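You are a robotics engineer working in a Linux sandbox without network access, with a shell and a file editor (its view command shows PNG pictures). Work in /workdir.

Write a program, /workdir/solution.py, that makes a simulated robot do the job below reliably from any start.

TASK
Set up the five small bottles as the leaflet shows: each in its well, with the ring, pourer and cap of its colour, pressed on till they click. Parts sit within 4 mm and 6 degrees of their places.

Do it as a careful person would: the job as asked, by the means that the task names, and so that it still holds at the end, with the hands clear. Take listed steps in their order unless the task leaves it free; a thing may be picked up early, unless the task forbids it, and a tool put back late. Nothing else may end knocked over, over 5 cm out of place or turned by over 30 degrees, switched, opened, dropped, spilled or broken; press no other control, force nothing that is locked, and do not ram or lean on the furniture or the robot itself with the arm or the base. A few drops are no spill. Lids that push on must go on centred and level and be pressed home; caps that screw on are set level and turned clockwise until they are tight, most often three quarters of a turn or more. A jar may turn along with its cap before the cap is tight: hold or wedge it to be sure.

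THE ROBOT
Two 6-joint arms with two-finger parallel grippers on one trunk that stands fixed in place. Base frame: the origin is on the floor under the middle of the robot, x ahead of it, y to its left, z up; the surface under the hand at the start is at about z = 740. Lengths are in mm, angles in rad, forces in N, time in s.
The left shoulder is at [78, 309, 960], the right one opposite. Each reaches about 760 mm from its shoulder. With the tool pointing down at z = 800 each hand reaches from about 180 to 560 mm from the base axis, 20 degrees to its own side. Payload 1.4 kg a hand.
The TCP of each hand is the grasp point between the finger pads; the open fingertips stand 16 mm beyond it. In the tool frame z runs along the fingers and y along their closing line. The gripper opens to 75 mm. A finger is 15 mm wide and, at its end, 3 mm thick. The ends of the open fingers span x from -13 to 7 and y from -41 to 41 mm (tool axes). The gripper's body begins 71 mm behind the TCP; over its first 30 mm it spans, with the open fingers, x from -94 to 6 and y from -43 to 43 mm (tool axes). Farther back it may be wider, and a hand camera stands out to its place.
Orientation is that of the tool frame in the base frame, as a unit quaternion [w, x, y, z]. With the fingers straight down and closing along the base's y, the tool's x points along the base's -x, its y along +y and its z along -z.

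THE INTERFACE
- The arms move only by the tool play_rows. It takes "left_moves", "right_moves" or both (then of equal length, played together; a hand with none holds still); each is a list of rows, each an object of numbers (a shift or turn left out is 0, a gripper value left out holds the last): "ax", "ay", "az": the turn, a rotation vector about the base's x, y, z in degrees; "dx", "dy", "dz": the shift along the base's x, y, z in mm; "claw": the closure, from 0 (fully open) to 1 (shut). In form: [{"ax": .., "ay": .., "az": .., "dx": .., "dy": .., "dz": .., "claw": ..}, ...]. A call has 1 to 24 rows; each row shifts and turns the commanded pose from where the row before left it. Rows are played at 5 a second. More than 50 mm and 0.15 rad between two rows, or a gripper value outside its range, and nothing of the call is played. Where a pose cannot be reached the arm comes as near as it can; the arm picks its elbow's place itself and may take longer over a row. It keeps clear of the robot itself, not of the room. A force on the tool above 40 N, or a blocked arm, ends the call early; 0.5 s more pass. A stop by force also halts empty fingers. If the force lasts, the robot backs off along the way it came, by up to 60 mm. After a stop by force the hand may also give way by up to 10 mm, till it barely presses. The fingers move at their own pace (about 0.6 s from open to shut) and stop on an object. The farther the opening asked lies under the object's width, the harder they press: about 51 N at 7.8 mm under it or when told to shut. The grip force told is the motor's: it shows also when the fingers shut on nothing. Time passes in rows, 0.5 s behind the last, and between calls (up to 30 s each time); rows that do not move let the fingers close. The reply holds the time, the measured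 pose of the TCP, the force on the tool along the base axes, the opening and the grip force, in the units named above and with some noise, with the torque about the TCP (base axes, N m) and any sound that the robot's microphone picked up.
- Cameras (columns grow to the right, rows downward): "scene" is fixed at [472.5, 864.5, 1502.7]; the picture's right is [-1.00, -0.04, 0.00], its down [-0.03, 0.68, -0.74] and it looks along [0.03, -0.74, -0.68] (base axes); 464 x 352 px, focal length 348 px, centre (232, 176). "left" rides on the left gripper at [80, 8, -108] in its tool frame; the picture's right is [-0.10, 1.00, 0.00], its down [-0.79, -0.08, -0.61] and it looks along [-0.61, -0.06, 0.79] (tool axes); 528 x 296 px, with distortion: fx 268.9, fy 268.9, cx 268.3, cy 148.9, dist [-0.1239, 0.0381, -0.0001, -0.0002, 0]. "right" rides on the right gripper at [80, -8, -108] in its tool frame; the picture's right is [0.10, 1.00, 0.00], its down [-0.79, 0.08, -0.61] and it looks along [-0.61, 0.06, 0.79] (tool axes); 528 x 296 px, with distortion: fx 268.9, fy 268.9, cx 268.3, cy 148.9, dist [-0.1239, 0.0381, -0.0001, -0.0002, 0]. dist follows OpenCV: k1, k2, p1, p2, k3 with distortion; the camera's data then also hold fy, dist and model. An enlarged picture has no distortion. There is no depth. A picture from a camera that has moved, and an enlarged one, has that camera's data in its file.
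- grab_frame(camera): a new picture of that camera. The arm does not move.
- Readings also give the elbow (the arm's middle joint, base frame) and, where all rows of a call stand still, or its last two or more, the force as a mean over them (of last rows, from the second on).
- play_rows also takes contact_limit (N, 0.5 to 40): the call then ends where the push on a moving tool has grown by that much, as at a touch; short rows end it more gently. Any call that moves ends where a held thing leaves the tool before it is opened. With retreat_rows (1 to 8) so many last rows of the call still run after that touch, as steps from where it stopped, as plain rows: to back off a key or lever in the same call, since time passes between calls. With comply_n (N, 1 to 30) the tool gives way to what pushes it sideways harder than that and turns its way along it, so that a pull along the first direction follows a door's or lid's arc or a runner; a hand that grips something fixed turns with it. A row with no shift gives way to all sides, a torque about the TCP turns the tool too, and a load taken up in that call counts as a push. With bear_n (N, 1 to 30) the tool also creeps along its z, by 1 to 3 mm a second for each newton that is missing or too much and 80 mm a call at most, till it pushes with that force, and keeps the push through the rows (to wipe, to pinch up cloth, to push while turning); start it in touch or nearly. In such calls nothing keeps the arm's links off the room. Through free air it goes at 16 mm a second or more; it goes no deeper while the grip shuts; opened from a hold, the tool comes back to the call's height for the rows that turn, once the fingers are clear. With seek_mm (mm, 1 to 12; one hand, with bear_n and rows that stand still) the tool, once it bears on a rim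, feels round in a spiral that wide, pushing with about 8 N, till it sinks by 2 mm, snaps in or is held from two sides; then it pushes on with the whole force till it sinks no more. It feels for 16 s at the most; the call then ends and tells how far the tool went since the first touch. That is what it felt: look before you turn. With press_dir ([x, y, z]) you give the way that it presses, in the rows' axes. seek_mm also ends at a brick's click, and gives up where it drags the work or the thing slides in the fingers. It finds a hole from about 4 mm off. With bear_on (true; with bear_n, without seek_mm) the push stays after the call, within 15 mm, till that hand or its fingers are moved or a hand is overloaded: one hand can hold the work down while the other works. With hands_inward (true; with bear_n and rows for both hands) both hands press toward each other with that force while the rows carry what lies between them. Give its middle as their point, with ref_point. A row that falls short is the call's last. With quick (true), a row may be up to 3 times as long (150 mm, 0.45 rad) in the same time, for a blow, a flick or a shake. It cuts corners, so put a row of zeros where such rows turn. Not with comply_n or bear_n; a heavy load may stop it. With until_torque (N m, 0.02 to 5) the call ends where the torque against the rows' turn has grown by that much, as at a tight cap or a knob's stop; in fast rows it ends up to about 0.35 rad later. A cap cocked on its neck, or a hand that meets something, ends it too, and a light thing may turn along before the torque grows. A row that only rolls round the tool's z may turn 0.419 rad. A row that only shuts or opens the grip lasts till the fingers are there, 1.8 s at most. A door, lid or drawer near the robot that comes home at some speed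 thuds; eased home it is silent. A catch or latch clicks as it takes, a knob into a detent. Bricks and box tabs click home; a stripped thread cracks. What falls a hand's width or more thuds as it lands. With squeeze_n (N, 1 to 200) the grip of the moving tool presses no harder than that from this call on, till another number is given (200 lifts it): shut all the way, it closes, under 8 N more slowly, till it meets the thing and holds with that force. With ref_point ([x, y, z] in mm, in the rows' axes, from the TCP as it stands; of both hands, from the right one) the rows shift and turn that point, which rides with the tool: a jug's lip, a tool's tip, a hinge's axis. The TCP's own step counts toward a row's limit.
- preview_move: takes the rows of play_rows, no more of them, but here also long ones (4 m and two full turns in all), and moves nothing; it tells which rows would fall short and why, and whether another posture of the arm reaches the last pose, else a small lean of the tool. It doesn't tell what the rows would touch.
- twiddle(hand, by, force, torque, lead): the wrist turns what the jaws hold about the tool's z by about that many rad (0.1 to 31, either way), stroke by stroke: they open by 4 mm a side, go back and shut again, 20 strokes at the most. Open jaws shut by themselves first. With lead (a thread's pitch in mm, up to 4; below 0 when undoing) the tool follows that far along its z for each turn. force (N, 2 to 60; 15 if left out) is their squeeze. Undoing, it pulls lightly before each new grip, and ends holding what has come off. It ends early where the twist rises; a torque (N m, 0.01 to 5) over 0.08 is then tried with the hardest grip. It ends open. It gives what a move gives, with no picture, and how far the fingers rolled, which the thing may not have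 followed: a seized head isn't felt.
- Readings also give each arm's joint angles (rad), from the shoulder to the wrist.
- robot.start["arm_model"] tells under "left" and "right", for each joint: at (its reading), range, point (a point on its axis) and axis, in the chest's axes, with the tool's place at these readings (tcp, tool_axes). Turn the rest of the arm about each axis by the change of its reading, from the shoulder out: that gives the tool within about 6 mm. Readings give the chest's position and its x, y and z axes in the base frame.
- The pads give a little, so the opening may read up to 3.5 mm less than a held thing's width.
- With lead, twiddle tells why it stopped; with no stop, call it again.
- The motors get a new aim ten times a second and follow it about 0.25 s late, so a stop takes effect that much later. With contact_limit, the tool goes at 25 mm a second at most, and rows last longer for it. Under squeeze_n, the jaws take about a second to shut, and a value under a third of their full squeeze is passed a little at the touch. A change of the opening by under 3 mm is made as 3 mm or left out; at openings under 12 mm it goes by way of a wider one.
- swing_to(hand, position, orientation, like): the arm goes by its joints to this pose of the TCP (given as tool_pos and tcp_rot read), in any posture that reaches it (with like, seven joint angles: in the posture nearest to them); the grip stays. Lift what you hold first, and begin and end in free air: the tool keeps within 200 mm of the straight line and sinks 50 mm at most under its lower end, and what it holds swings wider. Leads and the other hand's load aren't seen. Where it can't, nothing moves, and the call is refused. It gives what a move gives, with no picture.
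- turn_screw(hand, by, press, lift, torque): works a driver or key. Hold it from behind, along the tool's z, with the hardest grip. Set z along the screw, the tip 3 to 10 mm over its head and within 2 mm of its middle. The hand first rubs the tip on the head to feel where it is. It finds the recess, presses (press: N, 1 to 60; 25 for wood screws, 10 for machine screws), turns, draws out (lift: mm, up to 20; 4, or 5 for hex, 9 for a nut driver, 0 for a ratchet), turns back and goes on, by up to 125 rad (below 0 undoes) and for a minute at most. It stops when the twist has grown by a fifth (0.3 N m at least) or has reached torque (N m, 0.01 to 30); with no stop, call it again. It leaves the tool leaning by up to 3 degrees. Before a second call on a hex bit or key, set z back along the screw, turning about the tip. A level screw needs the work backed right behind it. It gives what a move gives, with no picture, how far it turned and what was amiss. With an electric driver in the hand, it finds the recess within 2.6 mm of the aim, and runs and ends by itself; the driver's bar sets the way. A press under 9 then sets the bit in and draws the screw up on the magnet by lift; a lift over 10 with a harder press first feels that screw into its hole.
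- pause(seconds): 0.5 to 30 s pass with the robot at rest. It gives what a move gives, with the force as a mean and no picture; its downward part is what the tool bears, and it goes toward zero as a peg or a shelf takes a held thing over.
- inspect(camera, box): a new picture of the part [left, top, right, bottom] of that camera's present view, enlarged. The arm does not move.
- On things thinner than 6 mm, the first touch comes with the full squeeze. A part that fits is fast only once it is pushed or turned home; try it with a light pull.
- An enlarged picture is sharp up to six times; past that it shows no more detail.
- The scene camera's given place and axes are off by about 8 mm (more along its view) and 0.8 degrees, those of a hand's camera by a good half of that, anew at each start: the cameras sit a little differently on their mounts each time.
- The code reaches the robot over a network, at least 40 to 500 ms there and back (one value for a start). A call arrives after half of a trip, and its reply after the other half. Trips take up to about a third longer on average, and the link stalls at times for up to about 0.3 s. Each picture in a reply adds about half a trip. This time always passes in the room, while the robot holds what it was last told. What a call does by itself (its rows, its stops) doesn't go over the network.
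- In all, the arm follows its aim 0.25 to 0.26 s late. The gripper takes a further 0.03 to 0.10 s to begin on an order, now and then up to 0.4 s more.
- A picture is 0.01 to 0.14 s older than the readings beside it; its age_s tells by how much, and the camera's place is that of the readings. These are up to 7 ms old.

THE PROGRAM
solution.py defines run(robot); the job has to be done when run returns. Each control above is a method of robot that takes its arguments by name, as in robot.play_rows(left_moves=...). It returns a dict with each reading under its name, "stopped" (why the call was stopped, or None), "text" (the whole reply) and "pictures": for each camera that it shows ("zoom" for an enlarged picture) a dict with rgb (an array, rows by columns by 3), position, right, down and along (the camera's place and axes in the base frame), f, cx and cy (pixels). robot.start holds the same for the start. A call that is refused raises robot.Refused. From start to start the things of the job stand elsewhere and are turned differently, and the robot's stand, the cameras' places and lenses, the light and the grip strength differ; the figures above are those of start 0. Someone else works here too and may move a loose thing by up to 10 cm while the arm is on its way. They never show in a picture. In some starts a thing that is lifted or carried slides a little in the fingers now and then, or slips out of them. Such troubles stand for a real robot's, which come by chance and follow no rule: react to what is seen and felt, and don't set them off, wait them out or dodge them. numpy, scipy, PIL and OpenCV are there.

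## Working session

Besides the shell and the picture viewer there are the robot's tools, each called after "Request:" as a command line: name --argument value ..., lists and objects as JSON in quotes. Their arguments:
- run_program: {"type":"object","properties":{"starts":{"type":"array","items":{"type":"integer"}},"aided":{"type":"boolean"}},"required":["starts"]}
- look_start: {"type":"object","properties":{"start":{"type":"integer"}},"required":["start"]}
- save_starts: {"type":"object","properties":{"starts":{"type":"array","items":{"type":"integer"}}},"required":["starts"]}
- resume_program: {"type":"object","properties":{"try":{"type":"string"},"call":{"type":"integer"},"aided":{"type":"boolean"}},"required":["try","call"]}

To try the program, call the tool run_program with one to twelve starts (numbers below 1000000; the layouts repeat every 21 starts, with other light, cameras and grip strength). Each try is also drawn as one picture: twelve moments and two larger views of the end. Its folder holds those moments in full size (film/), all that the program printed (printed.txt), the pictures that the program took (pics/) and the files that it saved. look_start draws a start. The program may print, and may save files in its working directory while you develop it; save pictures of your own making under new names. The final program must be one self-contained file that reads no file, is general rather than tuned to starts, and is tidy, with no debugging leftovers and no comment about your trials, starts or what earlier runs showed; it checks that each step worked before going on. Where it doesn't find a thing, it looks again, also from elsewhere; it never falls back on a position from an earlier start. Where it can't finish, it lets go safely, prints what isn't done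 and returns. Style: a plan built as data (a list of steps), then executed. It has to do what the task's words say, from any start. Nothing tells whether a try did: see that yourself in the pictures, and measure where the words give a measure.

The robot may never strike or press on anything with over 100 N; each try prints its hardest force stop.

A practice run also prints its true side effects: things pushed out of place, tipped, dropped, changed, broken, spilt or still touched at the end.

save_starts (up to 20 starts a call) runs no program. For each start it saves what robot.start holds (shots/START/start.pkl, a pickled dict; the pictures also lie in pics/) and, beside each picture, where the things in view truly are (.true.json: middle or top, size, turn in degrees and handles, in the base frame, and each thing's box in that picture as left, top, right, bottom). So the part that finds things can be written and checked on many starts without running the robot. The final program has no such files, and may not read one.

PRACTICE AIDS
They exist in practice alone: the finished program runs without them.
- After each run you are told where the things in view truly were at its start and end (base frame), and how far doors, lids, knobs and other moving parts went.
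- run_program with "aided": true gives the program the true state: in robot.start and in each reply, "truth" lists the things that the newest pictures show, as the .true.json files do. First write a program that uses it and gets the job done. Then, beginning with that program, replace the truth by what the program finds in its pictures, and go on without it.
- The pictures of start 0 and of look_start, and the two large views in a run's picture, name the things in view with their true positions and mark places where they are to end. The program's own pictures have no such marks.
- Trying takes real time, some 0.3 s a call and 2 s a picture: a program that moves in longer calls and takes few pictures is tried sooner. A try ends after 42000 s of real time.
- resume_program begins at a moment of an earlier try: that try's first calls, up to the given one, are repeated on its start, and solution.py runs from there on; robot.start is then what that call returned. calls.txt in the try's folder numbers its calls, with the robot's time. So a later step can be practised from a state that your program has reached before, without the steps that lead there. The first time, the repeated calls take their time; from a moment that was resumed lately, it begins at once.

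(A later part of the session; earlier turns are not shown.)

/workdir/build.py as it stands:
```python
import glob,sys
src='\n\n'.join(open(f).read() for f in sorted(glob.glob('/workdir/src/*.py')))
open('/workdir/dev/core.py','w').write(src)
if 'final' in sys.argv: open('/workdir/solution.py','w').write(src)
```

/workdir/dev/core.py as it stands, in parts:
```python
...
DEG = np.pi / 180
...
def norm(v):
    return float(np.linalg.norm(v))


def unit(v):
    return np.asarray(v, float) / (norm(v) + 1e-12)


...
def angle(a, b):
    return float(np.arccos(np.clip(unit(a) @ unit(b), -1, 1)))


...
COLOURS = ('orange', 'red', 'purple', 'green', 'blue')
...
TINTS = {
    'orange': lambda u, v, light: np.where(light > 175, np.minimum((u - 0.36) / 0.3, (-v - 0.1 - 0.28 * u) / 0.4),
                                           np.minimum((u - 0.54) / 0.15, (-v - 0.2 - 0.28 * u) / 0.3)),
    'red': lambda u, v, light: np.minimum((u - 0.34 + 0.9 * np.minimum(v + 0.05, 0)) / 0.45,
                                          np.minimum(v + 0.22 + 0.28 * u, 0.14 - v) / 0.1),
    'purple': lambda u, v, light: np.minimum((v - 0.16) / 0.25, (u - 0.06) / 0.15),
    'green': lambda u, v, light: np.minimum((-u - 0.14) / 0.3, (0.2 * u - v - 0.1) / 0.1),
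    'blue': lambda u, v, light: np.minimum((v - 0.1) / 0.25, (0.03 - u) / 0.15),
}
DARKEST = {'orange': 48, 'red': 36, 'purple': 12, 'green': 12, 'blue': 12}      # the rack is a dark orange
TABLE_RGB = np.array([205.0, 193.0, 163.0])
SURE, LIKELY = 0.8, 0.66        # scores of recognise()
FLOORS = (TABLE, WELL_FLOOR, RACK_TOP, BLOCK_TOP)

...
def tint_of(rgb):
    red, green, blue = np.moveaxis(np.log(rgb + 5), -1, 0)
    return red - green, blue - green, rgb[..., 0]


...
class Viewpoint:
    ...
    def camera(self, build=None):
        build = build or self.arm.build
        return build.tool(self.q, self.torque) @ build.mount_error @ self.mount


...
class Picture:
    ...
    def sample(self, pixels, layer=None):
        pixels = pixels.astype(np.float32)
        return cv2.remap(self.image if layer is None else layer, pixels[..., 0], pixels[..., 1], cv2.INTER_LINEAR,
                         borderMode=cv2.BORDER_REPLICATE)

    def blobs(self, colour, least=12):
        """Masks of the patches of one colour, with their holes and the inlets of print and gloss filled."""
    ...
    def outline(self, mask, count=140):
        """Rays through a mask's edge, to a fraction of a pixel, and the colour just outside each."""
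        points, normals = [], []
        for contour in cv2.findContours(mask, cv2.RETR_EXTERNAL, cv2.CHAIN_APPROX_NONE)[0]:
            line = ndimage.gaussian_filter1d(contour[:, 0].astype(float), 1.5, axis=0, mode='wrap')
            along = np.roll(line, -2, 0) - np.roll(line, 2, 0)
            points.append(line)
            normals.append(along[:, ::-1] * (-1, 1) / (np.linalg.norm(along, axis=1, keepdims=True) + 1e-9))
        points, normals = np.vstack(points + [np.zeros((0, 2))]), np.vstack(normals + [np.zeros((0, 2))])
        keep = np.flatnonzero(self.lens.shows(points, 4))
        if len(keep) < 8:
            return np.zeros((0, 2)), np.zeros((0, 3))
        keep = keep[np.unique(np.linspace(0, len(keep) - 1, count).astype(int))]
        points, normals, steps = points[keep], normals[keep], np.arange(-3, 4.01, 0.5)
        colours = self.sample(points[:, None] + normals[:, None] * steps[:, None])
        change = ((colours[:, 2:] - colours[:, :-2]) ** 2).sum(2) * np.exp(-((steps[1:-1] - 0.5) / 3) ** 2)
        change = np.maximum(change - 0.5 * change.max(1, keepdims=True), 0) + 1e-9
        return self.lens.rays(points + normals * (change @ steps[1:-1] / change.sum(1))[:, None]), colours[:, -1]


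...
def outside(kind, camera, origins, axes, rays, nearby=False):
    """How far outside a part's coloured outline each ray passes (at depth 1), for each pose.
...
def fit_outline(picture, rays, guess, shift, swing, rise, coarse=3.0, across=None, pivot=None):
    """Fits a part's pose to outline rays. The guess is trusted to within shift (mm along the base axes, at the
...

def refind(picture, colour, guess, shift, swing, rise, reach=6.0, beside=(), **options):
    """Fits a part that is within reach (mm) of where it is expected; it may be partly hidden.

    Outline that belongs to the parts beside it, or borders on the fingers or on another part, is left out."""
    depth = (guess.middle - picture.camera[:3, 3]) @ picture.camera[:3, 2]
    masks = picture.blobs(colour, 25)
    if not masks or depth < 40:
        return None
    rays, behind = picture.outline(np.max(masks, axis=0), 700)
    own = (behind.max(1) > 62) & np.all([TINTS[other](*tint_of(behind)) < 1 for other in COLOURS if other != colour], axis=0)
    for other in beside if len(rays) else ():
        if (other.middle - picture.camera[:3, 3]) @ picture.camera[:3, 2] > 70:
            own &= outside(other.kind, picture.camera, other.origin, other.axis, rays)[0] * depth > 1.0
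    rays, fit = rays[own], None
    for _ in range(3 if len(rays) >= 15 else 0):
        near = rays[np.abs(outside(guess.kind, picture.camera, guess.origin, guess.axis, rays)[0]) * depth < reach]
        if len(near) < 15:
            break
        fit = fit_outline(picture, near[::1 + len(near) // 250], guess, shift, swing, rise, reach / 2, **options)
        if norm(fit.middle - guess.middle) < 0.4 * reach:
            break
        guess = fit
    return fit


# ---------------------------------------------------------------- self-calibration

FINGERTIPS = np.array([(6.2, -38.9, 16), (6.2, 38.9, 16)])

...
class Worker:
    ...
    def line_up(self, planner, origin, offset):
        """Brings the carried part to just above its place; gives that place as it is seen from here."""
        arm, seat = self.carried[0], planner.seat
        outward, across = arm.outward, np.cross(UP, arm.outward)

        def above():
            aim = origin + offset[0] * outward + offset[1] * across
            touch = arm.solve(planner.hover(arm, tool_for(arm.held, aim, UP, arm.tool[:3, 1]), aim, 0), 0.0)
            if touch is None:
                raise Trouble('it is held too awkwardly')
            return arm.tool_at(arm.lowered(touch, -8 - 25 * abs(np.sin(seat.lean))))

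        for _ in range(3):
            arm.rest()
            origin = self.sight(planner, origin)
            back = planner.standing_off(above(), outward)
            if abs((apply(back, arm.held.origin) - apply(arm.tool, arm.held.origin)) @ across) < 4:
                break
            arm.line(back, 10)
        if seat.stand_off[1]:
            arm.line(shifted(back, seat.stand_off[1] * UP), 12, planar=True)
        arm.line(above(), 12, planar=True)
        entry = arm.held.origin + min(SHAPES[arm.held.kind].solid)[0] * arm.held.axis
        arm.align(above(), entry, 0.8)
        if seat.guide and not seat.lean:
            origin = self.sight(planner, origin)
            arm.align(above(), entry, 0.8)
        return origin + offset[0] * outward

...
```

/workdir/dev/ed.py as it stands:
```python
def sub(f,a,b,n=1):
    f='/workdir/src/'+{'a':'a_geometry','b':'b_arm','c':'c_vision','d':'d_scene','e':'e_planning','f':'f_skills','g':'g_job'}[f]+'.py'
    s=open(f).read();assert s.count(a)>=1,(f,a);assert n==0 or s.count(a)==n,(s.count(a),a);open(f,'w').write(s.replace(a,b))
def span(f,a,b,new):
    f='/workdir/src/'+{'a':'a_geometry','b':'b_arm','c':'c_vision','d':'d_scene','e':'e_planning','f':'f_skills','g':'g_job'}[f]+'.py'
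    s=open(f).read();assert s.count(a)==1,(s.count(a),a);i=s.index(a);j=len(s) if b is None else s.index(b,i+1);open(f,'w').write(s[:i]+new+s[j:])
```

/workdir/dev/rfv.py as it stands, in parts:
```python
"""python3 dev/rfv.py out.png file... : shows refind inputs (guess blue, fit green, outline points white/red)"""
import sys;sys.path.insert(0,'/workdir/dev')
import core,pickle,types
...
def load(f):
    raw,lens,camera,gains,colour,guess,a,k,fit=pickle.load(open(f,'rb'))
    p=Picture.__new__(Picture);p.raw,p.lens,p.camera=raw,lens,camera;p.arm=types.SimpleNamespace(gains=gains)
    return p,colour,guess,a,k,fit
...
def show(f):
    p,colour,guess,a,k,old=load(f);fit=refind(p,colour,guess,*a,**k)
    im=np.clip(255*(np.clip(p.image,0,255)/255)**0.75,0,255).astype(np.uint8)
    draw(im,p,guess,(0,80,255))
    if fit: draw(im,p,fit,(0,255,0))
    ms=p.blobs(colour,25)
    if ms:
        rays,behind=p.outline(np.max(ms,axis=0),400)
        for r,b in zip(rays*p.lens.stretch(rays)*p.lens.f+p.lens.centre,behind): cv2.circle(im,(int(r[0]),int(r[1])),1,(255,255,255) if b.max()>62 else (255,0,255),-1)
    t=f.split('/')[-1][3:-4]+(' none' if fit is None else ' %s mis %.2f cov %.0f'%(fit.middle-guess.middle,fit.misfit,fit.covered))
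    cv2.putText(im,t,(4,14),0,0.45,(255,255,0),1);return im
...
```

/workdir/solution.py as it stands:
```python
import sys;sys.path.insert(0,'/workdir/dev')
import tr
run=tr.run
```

View /workdir/pics/rf.png

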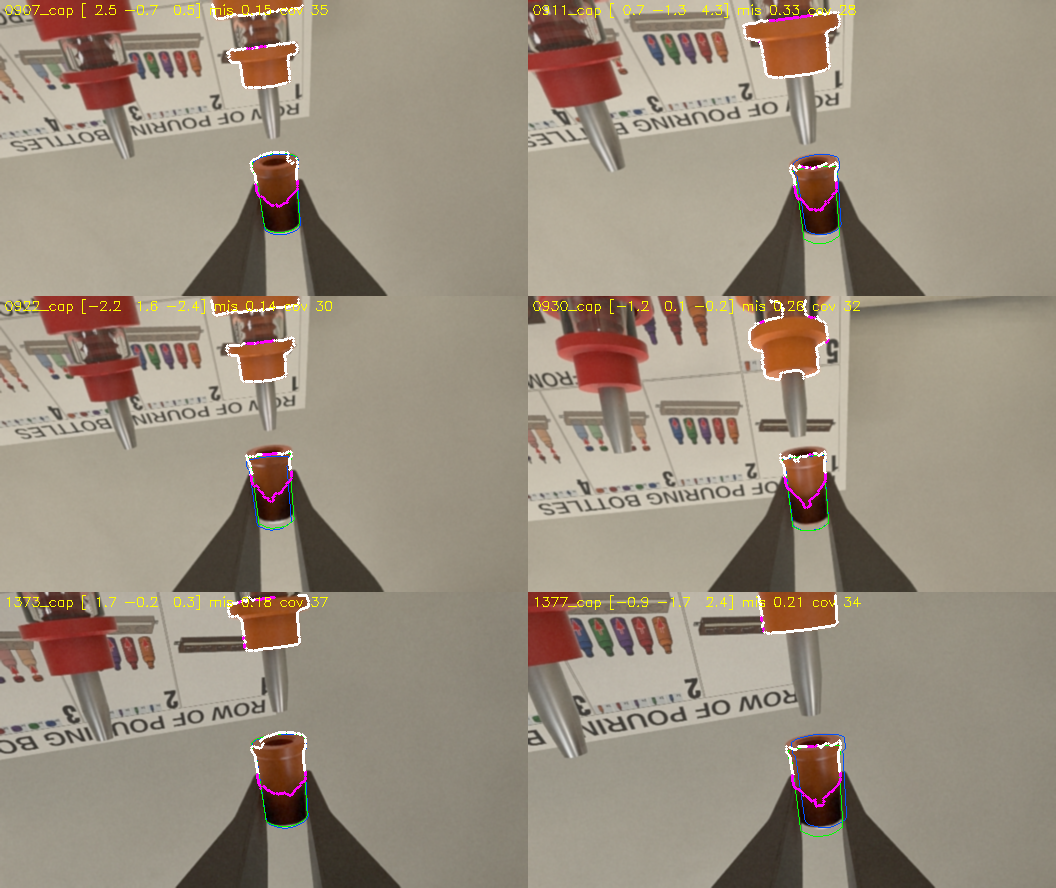

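```bash
cd /workdir/dev; cat > /tmp/e1.py <<'E'
import sys;sys.path.insert(0,'/workdir/dev')
from ed import *
sub('c',"""    'blue': lambda u, v, light: np.minimum((v - 0.1) / 0.25, (0.03 - u) / 0.15),
}
DARKEST = {'orange': 48, 'red': 36, 'purple': 12, 'green': 12, 'blue': 12}      # the rack is a dark orange
""","""    'blue': lambda u, v, light: np.minimum((v - 0.1) / 0.25, (0.03 - u) / 0.15),
    'warm': lambda u, v, light: np.minimum((u - 0.32) / 0.2, (0.14 - v) / 0.1),
}
DARKEST = {'orange': 48, 'red': 36, 'purple': 12, 'green': 12, 'blue': 12, 'warm': 6}
WARM = ('orange', 'red')        # In the shade, these cannot be told from each other or from the rack.
""")
span('c','def refind(picture','# ---------------------------------------------------------------- self-cal','''def refind(picture, colour, guess, shift, swing, rise, reach=6.0, beside=(), **options):
    """Fits a part that is within reach (mm) of where it is expected; it may be partly hidden.

    Outline that belongs to the parts beside it, or borders on the fingers or on another part, is left out."""
    depth, fits = (guess.middle - picture.camera[:3, 3]) @ picture.camera[:3, 2], []
    for tint in [colour] + ['warm'] * (colour in WARM):
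        masks = picture.blobs(tint, 25)
        if not masks or depth < 40:
            continue
        rays, behind = picture.outline(np.max(masks, axis=0), 700)
        own = (behind.max(1) > 62) & np.all([TINTS[other](*tint_of(behind)) < 1 for other in COLOURS if other != colour], axis=0)
        for other in beside if len(rays) else ():
            if (other.middle - picture.camera[:3, 3]) @ picture.camera[:3, 2] > 70:
                own &= outside(other.kind, picture.camera, other.origin, other.axis, rays)[0] * depth > 1.0
        rays, last, fit = rays[own], guess, None
        for _ in range(3 if len(rays) >= 15 else 0):
            near = rays[np.abs(outside(last.kind, picture.camera, last.origin, last.axis, rays)[0]) * depth < reach]
            if len(near) < 15:
                break
            fit = fit_outline(picture, near[::1 + len(near) // 250], last, shift, swing, rise, reach / 2, **options)
            if norm(fit.middle - last.middle) < 0.4 * reach:
                break
            last = fit
        fits += [fit] * bool(fit)
    return max(fits, key=lambda fit: fit.covered * (1 - fit.misfit), default=None)


''')
E
python3 /tmp/e1.py; cd ..; python3 build.py; cd dev; cat > t24.py <<'E'
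from rfv import *
import glob
n=0;rows=[]
for f in sorted(glob.glob('../runs/051_start3[24678]/rf_*.pkl')):
    p,colour,guess,a,k,old=load(f)
    if colour not in WARM: continue
    new=refind(p,colour,guess,*a,**k);n+=1
    d=norm(new.middle-old.middle) if new and old else (0 if not new and not old else 99)
    t=angle(new.axis,old.axis)/DEG if new and old else 0
    if d>1.0 or t>3:
        s=lambda x:'none' if x is None else '%s t%.0f m%.2f c%.0f'%(x.middle-guess.middle,angle(x.axis,guess.axis)/DEG,x.misfit,x.covered)
        print(f[12:],colour,'held' if k else '','old',s(old),'new',s(new))
print(n)
E
python3 t24.py
```

```text
start32/rf_0161_cap.pkl orange  old [ 1.7 -4.4 -0.4] t1 m0.54 c46 new [-0.6 -3.5  0.5] t1 m0.11 c48
start32/rf_0176_cap.pkl orange  old [ 2.  -5.  -0.3] t1 m0.58 c47 new [-0.6 -3.7  0.5] t1 m0.20 c53
start32/rf_0190_cap.pkl orange  old [ 1.4 -4.9 -0.3] t1 m0.56 c45 new [-1.1 -3.9  0.6] t1 m0.14 c48
start32/rf_0205_cap.pkl orange  old [ 1.1 -2.5 -1.6] t1 m0.44 c44 new [-0.6 -3.5  0.4] t1 m0.04 c45
start32/rf_0218_cap.pkl orange  old [ 0.4 -2.5 -0.3] t0 m0.53 c50 new [-1.7 -1.3  0.3] t0 m0.17 c51
start32/rf_0233_cap.pkl orange  old [ 1.7 -4.1 -0.3] t1 m0.58 c42 new [-0.6 -3.   0.4] t1 m0.13 c47
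start32/rf_0247_cap.pkl orange  old [ 1.3 -4.  -0.3] t1 m0.59 c44 new [-1.7 -3.2  1.1] t1 m0.10 c47
start32/rf_0262_cap.pkl orange  old [ 2.  -3.6 -0.2] t1 m0.57 c45 new [-0.8 -2.7  0.9] t1 m0.03 c47
start32/rf_0277_cap.pkl orange  old [ 1.9 -4.6 -0.3] t1 m0.56 c44 new [-0.6 -3.7  0.6] t1 m0.05 c46
start32/rf_0292_cap.pkl orange  old [ 2.6 -4.8 -0.4] t1 m0.58 c45 new [-0.  -3.7  0.5] t1 m0.04 c47
start32/rf_0307_cap.pkl orange  old [ 1.9 -2.6 -1.9] t1 m0.44 c44 new [-0.3 -3.9  0.7] t1 m0.02 c46
start32/rf_0320_cap.pkl orange  old [ 0.2 -1.2 -0.1] t0 m0.50 c52 new [-2.1 -0.   0.6] t0 m0.16 c51
start32/rf_0333_cap.pkl orange  old [-0.4 -0.3 -0.2] t0 m0.53 c51 new [-2.5  0.7  0.6] t0 m0.15 c51
start32/rf_0348_cap.pkl orange  old [ 1.7 -3.9 -0.3] t1 m0.60 c41 new [-0.6 -2.7  0.4] t1 m0.04 c46
start32/rf_0363_cap.pkl orange  old [ 1.9 -4.8 -0.3] t1 m0.58 c45 new [-0.4 -3.6  0.4] t1 m0.13 c47
start32/rf_0398_bottle.pkl orange  old [ 0.  -1.7 -0. ] t0 m0.20 c207 new [-3.3 -2.   1.6] t2 m0.26 c233
start32/rf_0584_ring.pkl orange held old [ 0.1 -0.3  0.3] t0 m0.23 c58 new [-0.9  0.4  1. ] t1 m0.13 c58
start32/rf_0739_pourer.pkl orange  old [ 1.3 -1.3 -0.8] t2 m0.20 c75 new [-0.2 -0.7  1.5] t1 m0.05 c81
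start32/rf_0847_ring.pkl red  old [ 1.3  0.7 -0.6] t1 m0.31 c66 new [ 0.4  0.8 -1. ] t0 m0.37 c79
start32/rf_1363_cap.pkl orange  old [-0.4 -0.7 -0.5] t1 m0.15 c86 new [-0.6  0.4  2.4] t0 m0.10 c93
start32/rf_1369_cap.pkl orange held old [-0.6  1.6  3.3] t2 m0.12 c39 new [-0.7  2.   4.5] t2 m0.05 c43
start32/rf_1377_cap.pkl orange held old [-0.9 -1.7  2.4] t13 m0.21 c34 new [ 0.8 -1.6  0.2] t1 m0.12 c57
start32/rf_1390_cap.pkl orange held old [-2.3 -3.1 -0.1] t1 m0.41 c33 new [-2.1 -2.1 -0.1] t2 m0.11 c56
start32/rf_1407_cap.pkl orange held old [0.2 0.7 1.5] t3 m0.28 c50 new [-0.1 -0.2  2.5] t0 m0.11 c40
start32/rf_1411_pourer.pkl orange  old [ 5.   3.2 -1.2] t0 m0.34 c63 new [ 3.7  3.2 -1.4] t1 m0.24 c76
start32/rf_1418_pourer.pkl orange  old [-2.1 -0.1 -1.8] t0 m0.28 c37 new [-2.1 -0.1  0.1] t0 m0.22 c38
start32/rf_1479_cap.pkl red held old [ 0.1 -1.1  0.6] t1 m0.14 c40 new [-0.1 -1.2  1.7] t1 m0.13 c42
start32/rf_1483_cap.pkl red held old [-1.   0.4 -0.9] t2 m0.12 c38 new [ 0.1  0.3 -0.8] t2 m0.24 c50
start34/rf_0922_cap.pkl orange held old [-0.3  0.2  3.4] t14 m0.31 c32 new [ 0.9 -0.1 -0.3] t1 m0.04 c49
start34/rf_0937_cap.pkl orange held old [1.2 1.2 2. ] t3 m0.42 c49 new [1.4 2.9 1.1] t6 m0.14 c55
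start34/rf_0956_cap.pkl orange held old [-0.5 -1.6  0.9] t3 m0.34 c47 new [-0.   0.4  4. ] t4 m0.06 c43
start34/rf_0964_cap.pkl orange held old [ 0.3 -0.1  1. ] t3 m0.15 c39 new [ 1.  -0.3 -0.2] t0 m0.20 c64
start34/rf_1005_cap.pkl red held old [ 0.3  0.6 -0.6] t1 m0.16 c40 new [0.6 1.  0.5] t2 m0.15 c47
start34/rf_1238_cap.pkl red  old [-0.9 -1.3  1.4] t1 m0.47 c33 new [-0.2 -1.9  1. ] t2 m0.42 c46
start36/rf_0519_pourer.pkl orange held old [ 1.4 -0.4 -0. ] t0 m0.19 c76 new [ 0.6 -1.  -0.4] t1 m0.11 c90
start36/rf_0897_cap.pkl orange  old [-0.2  0.6  0.6] t0 m0.09 c94 new [-0.5  1.1  2.5] t0 m0.06 c94
start36/rf_0903_cap.pkl orange held old [-0.7  0.8  3.6] t1 m0.03 c38 new [-0.5  0.3  2.1] t1 m0.09 c44
start36/rf_0907_pourer.pkl orange  old [ 2.  -1.1  1.8] t1 m0.20 c76 new [ 0.6 -0.8  1.5] t0 m0.31 c90
start36/rf_0911_cap.pkl orange held old [ 0.7 -1.3  4.3] t14 m0.33 c28 new [ 0.1 -1.  -0. ] t1 m0.08 c46
start36/rf_0922_cap.pkl orange held old [-2.2  1.6 -2.4] t6 m0.14 c30 new [-0.3  1.3 -4.2] t8 m0.16 c46
start36/rf_0930_cap.pkl orange held old [-1.2  0.1 -0.2] t1 m0.26 c32 new [-2.4  0.4 -3.5] t1 m0.19 c60
start36/rf_0942_cap.pkl orange held old [ 1.1  0.1 -0.4] t0 m0.30 c43 new [ 2.4 -0.1 -2.4] t1 m0.20 c45
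start36/rf_0946_cap.pkl orange held old [-0.3 -0.   0.1] t1 m0.41 c29 new [-0.1 -0.1 -2.3] t1 m0.16 c60
start37/rf_0806_cap.pkl orange held old [0.3 1.3 1.7] t2 m0.13 c29 new [0.2 0.8 0.6] t1 m0.10 c50
start37/rf_0824_cap.pkl orange held old [-0.   1.5  0.4] t3 m0.47 c41 new [-0.4 -1.1  2.4] t2 m0.06 c43
start37/rf_0833_cap.pkl orange held old [ 0. -1.  1.] t6 m0.12 c30 new [ 0.6 -1.  -0.6] t2 m0.15 c46
start37/rf_0869_cap.pkl red held old [-0.1 -0.7  0.7] t0 m0.22 c38 new [-0.4 -1.3  2.1] t3 m0.13 c46
start37/rf_0873_cap.pkl red held old [-0.6  0.3 -1.1] t1 m0.04 c43 new [ 0.7  0.1 -0.9] t0 m0.12 c71
start37/rf_0878_cap.pkl red held old [-0.3 -0.2  0.2] t2 m0.10 c42 new [ 1.2 -0.5  0.4] t1 m0.16 c67
start37/rf_0878_pourer.pkl red  old [-0.9 -0.2 -1. ] t0 m0.42 c48 new [-0.8 -0.2  0.2] t0 m0.40 c52
start38/rf_0568_pourer.pkl orange held old [ 0.3 -0.5  3.9] t1 m0.53 c41 new [ 0.1 -0.5 -0.2] t1 m0.18 c67
start38/rf_0616_pourer.pkl red held old [0.4 0.5 1.1] t5 m0.34 c63 new [ 0.3 -0.1  0.3] t1 m0.24 c75
start38/rf_0947_cap.pkl red held old [ 0.2  0.9 -0.3] t1 m0.14 c40 new [0.3 1.4 1.3] t2 m0.08 c46
start38/rf_0951_cap.pkl red held old [-1.7  0.9 -1. ] t2 m0.08 c43 new [-0.7  0.4 -1. ] t3 m0.18 c64
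315
```

```bash
cd /workdir/dev; sed -i "s/ms=p.blobs(colour,25)/ms=p.blobs('warm' if colour in WARM else colour,25)/" rfv.py; python3 rfv.py ../pics/rf.png ../runs/051_start32/rf_{0161,1363,1369,1377}_cap.pkl ../runs/051_start34/rf_0956_cap.pkl ../runs/051_start32/rf_0398_bottle.pkl
```

```text
(no output)
```

View /workdir/pics/rf.png

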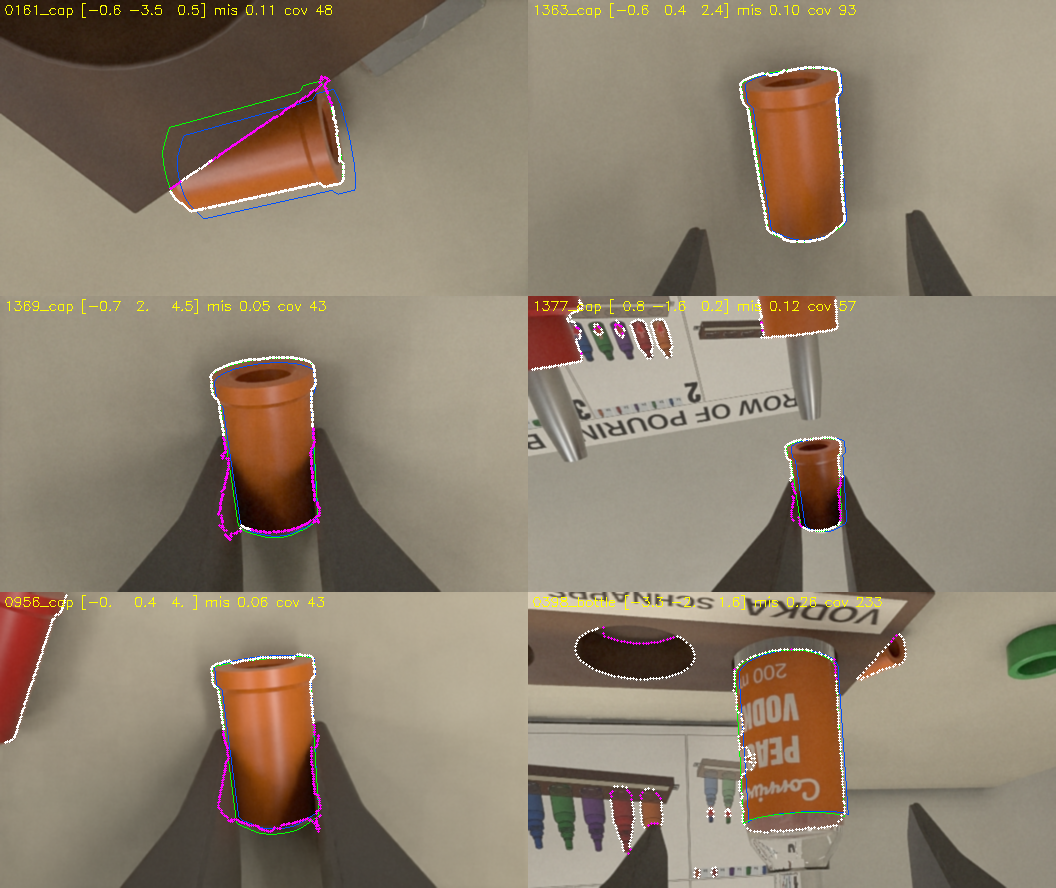

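```bash
cd /workdir/dev; cat > /tmp/e2.py <<'E'
import sys;sys.path.insert(0,'/workdir/dev')
from ed import *
sub('c',"""        colours = self.sample(points[:, None] + normals[:, None] * steps[:, None])
        change = ((colours[:, 2:] - colours[:, :-2]) ** 2).sum(2) * np.exp(-((steps[1:-1] - 0.5) / 3) ** 2)
        change = np.maximum(change - 0.5 * change.max(1, keepdims=True), 0) + 1e-9
        return self.lens.rays(points + normals * (change @ steps[1:-1] / change.sum(1))[:, None]), colours[:, -1]
""","""        for _ in range(3):
            colours = self.sample(points[:, None] + normals[:, None] * steps[:, None])
            change = ((colours[:, 2:] - colours[:, :-2]) ** 2).sum(2) * np.exp(-(steps[1:-1] / 3) ** 2)
            change = np.maximum(change - 0.5 * change.max(1, keepdims=True), 0) + 1e-9
            points = points + normals * (change @ steps[1:-1] / change.sum(1))[:, None]
        return self.lens.rays(points), colours[:, -1]
""")
sub('c',"np.arange(-3, 4.01, 0.5)","np.arange(-4, 4.01, 0.5)")
sub('c',"['warm'] * (colour in WARM)","['warm'] * (colour in WARM and guess.kind != 'bottle')")
E
cp core.py core_old.py; python3 /tmp/e2.py; cd ..; python3 build.py; cd dev; cat > t24.py <<'E'
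# depth bias of refind: along-ray offset from the guess, for last_look pictures (guess rests on the table)
from rfv import *
import glob,core,core_old,collections
R=collections.defaultdict(list)
for f in sorted(glob.glob('../runs/051_start3[246789]/rf_*.pkl')+glob.glob('../runs/048*/rf_*.pkl')):
    p,colour,guess,a,k,old=load(f)
    if guess.kind=='bottle' or k or guess.origin[2]>780 or len(a)<5 or abs(a[1]-0.05)>1e-6: continue
    ray=unit(guess.middle-p.camera[:3,3]);row=[]
    W=core.WARM
    core.WARM=();new=refind(p,colour,guess,*a,**k);core.WARM=W
    warm=None
    if colour in W:
        T=core.TINTS[colour];b=p.blobs;p.blobs=lambda c,l,b=b:b(c,l) if c=='warm' else [];warm=refind(p,colour,guess,*a,**k)
    g=lambda x:(x.middle-guess.middle)@ray if x and x.convincing else np.nan
    R[guess.kind,colour].append((g(old),g(new),g(warm),old.misfit if old else np.nan,new.misfit if new else np.nan))
import warnings;warnings.simplefilter('ignore');np.set_printoptions(precision=2)
for k in sorted(R): v=np.array(R[k]);print(k,len(v),'median old/new/warm',np.nanmedian(v,0),'sd',np.nanstd(v[:,:3],0))
E
python3 t24.py
```

```text
('cap', 'blue') 19 median old/new/warm [-0.06  0.04   nan  0.09  0.11] sd [1.66 1.25  nan]
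('cap', 'green') 26 median old/new/warm [0.15 0.56  nan 0.06 0.07] sd [1.35 1.25  nan]
('cap', 'orange') 22 median old/new/warm [-0.18 -0.51 -0.88  0.09  0.1 ] sd [1.77 1.66 1.69]
('cap', 'purple') 24 median old/new/warm [0.47 0.42  nan 0.05 0.03] sd [1.22 1.55  nan]
('cap', 'red') 16 median old/new/warm [-0.05 -0.28 -0.34  0.04  0.05] sd [1.07 1.16 1.04]
('pourer', 'blue') 18 median old/new/warm [-0.29 -0.22   nan  0.06  0.07] sd [0.93 0.97  nan]
('pourer', 'green') 18 median old/new/warm [-0.8  -0.78   nan  0.06  0.07] sd [0.9  0.83  nan]
('pourer', 'orange') 17 median old/new/warm [-0.47 -0.44 -0.89  0.06  0.05] sd [1.14 1.12 0.98]
('pourer', 'purple') 23 median old/new/warm [-0.42 -0.63   nan  0.13  0.12] sd [1.01 1.04  nan]
('pourer', 'red') 17 median old/new/warm [-0.24 -0.33 -0.53  0.13  0.13] sd [0.85 0.86 0.89]
('ring', 'blue') 12 median old/new/warm [-0.03 -0.39   nan  0.04  0.03] sd [0.64 0.55  nan]
('ring', 'green') 13 median old/new/warm [-0.01 -0.5    nan  0.04  0.05] sd [0.64 0.6   nan]
('ring', 'orange') 12 median old/new/warm [-0.34 -0.38 -0.49  0.22  0.16] sd [0.59 0.58 0.57]
('ring', 'purple') 14 median old/new/warm [-0.15 -0.24   nan  0.23  0.18] sd [0.7  0.77  nan]
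('ring', 'red') 12 median old/new/warm [ 0.05 -0.26 -0.47  0.05  0.04] sd [0.8  0.48 0.52]
```

```bash
cd /workdir; awk '($1>=190 && $1<=232)||($1>=975 && $1<=1025)' runs/051_start38/trace.txt | cut -c1-150; echo; awk '($1>=940 && $1<=1060)' runs/051_start37/trace.txt | grep -v refind | cut -c1-150
```

```text
 195   253     refind bottle d [0.  1.6 2.1] tilt 0.5 mis 0.17 cov 214
 195   253  inspect right bottle [580.7 186.1 747.6] ax [ -1  -1 100] mis 0.17 cov 214 off [ 2.3 -1.3  2.1]
 195   253 ===== fit ('bottle', 'red') real 231
 195   253 pick ('bottle', 'red') left 50 c0.0 gap42 
 200   264  measure bottle [683.7 456.2 740. ] ax [  0   0 100] mis 0.15 cov 200 was [682.2 457.7 740. ]
 203   269  last look [-13.1  46.4  68.5  13.7  91.4  -4.1]
 204   269     refind bottle d [-0.4 -1.3 -1.1] tilt 0.6 mis 0.19 cov 91
 208   276  reached err [ 0.1 -0.  -0.5] turn 0.3
 211   281 !! the red bottle: the fingers did not close on it as they should
 211   281 pick ('bottle', 'red') left 60 c0.3 gap42 
 215   285  measure bottle [685.1 454.1 740. ] ax [  0   0 100] mis 0.16 cov 203 was [683.7 456.2 740. ]
 218   289  last look [-13.   41.8  84.5  -7.5  91.2  -4.6]
 222   295  reached err [ 0.6 -0.2  0.6] turn 0.4
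 224   297     refind bottle d [-0.2 -0.7 -0.7] tilt 0.3 mis 0.23 cov 86
 225   300  picked gap 24.4 bottle [125.7  -0.7  76.3] ax [-87   0 -50] mis 0.23 cov 86
 225   300 put_in
 229   308     refind bottle d [0.4 0.2 0.4] tilt 0.1 mis 0.39 cov 75
 229   308  sight [0. 0. 0.] held bottle [125.1  -0.4  76.4] ax [-87   0 -50] mis 0.39 cov 75
 975  1506  reached err [ 1.2 -0.3 -0.2] turn 0.5
 978  1510    push 12 [549.5 118.5 943.7]
 979  1511    >> heard: snap
 979  1511    push 16 [547.7 118.3 941.2]
 982  1515 ===== fit ('cap', 'purple') real 1235
 982  1515 pick ('cap', 'purple') left 0e c7.0 gap38 relay
 986  1526  measure cap [641.2 240.4 749.3] ax [-99 -10  -3] mis 0.05 cov 89 was [640.6 240.4 749.3]
 988  1530  last look [ -3.4  74.2  36.7  52.3  42.9 -78. ]
 989  1530     refind cap d [ 0.2 -2.5 -0.6] tilt 0.1 mis 0.02 cov 35
 995  1538  reached err [-1.6 -0.1 -1. ] turn 0.2
 998  1543 !! the purple cap: the fingers did not close on it as they should
 998  1543 pick ('cap', 'purple') left 0e c7.3 gap42 relay
1002  1549  measure cap [635.4 275.7 749.3] ax [-96 -27  -3] mis 0.05 cov 93 was [641.2 240.4 749.3]
1004  1551  measure cap [635.6 275.4 749.3] ax [-96 -27  -3] mis 0.05 cov 89 was [635.4 275.7 749.3]
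1006  1555  last look [ -7.7  63.6  57.5  42.2  49.1 -72. ]
1007  1555     refind cap d [-0.4 -3.5 -1.3] tilt 1.1 mis 0.01 cov 49
1013  1563  reached err [-0.8 -0.4  0.6] turn 0.2
1015  1566  picked gap 31.4 cap [-0.1 14.  13.6] ax [   0 -100    0] mis 1.00 cov 0
1015  1566 put_down
1021  1580  left at cap [386.4 159.9 749.3] ax [-10 -99  -3] mis 1.00 cov 0
1021  1580 pick ('cap', 'purple') left 72 c0.2 gap35 
1025  1586  measure cap [388.6 163.5 749.3] ax [-23 -97  -3] mis 0.04 cov 102 was [386.4 159.9 749.3]

 941  1208  reached err [-0.8 -0.8  0.4] turn 0.2
 944  1211    push 12 [535.5 181.9 946.2]
 945  1212    >> heard: snap
 945  1212    push 16 [535.1 181.7 944.2]
 948  1216 ===== fit ('cap', 'green') real 1120
 948  1216 pick ('cap', 'green') left -55 c8.4 gap35 relay
 952  1222  measure cap [718.6 401.  749.3] ax [-99 -10  -3] mis 0.11 cov 81 was [719.1 401.6 749.3]
 954  1226  last look [ -8.9  74.9  35.3  29.   87.6 -21.9]
 959  1230 !! the green cap: the left arm met something
 962  1234 drag
 966  1242  measure cap [718.2 401.6 749.3] ax [-99 -11  -3] mis 0.11 cov 84 was [718.6 401.  749.3]
 968  1246  last look [-12.7  76.1  33.3  37.2  89.9  86.4]
 974  1256 drag
 978  1264  measure cap [718.4 418.  749.3] ax [-98 -19  -3] mis 0.04 cov 74 was [712.  437.  749.3]
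 980  1265  measure cap [718.4 418.  749.3] ax [-98 -19  -3] mis 0.03 cov 74 was [718.4 418.  749.3]
 982  1269  last look [-9.5 78.4 30.5 24.  92.2  0.7]
 993  1291 drag
 997  1296  measure cap [719.  427.4 749.3] ax [-100    6   -3] mis 0.03 cov 48 was [658.3 439.9 749.3]
 999  1297  measure cap [719.9 427.1 749.3] ax [-100    5   -3] mis 0.05 cov 71 was [719.  427.4 749.3]
1001  1298  measure cap [719.9 427.1 749.3] ax [-100    5   -3] mis 0.05 cov 73 was [719.9 427.1 749.3]
1003  1302  last look [-10.2  78.2  31.3  24.   92.    0.6]
1004  1302  drift [ 1.3 -3.2 -0.7]
1014  1321 drag
1018  1327  measure cap [717.5 445.3 749.3] ax [-96  27  -3] mis 0.08 cov 32 was [670.8 468.3 749.3]
1020  1329  measure cap [717.1 445.2 749.3] ax [-96  28  -3] mis 0.06 cov 85 was [717.5 445.3 749.3]
1022  1333  last look [ -9.6  78.4  32.8  21.3  94.8 -42.3]
1033  1354 !! the green cap: it comes to lie no better
1033  1354 pick ('cap', 'green') left -55 c3.3 gap35 relay
1037  1359  measure cap [687.3 430.5 749.3] ax [-98  17  -3] mis 0.06 cov 83 was [653.1 445.2 749.3]
1039  1361  measure cap [686.9 430.6 749.3] ax [-98  17  -3] mis 0.08 cov 73 was [687.3 430.5 749.3]
1041  1364  last look [-15.5  70.4  43.5  29.   77.5 -19.8]
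1050  1372  reached err [-0.   0.3  0. ] turn 0.4
1052  1375  picked gap 15.6 cap [-15.6   0.   22. ] ax [ 82   0 -57] mis 1.00 cov 0
1052  1375 put_down
1060  1389  left at cap [352.9 160.2 749.3] ax [14 99 -3] mis 1.00 cov 0
1060  1389 pick ('cap', 'green') left 72 c0.4 gap35 
```

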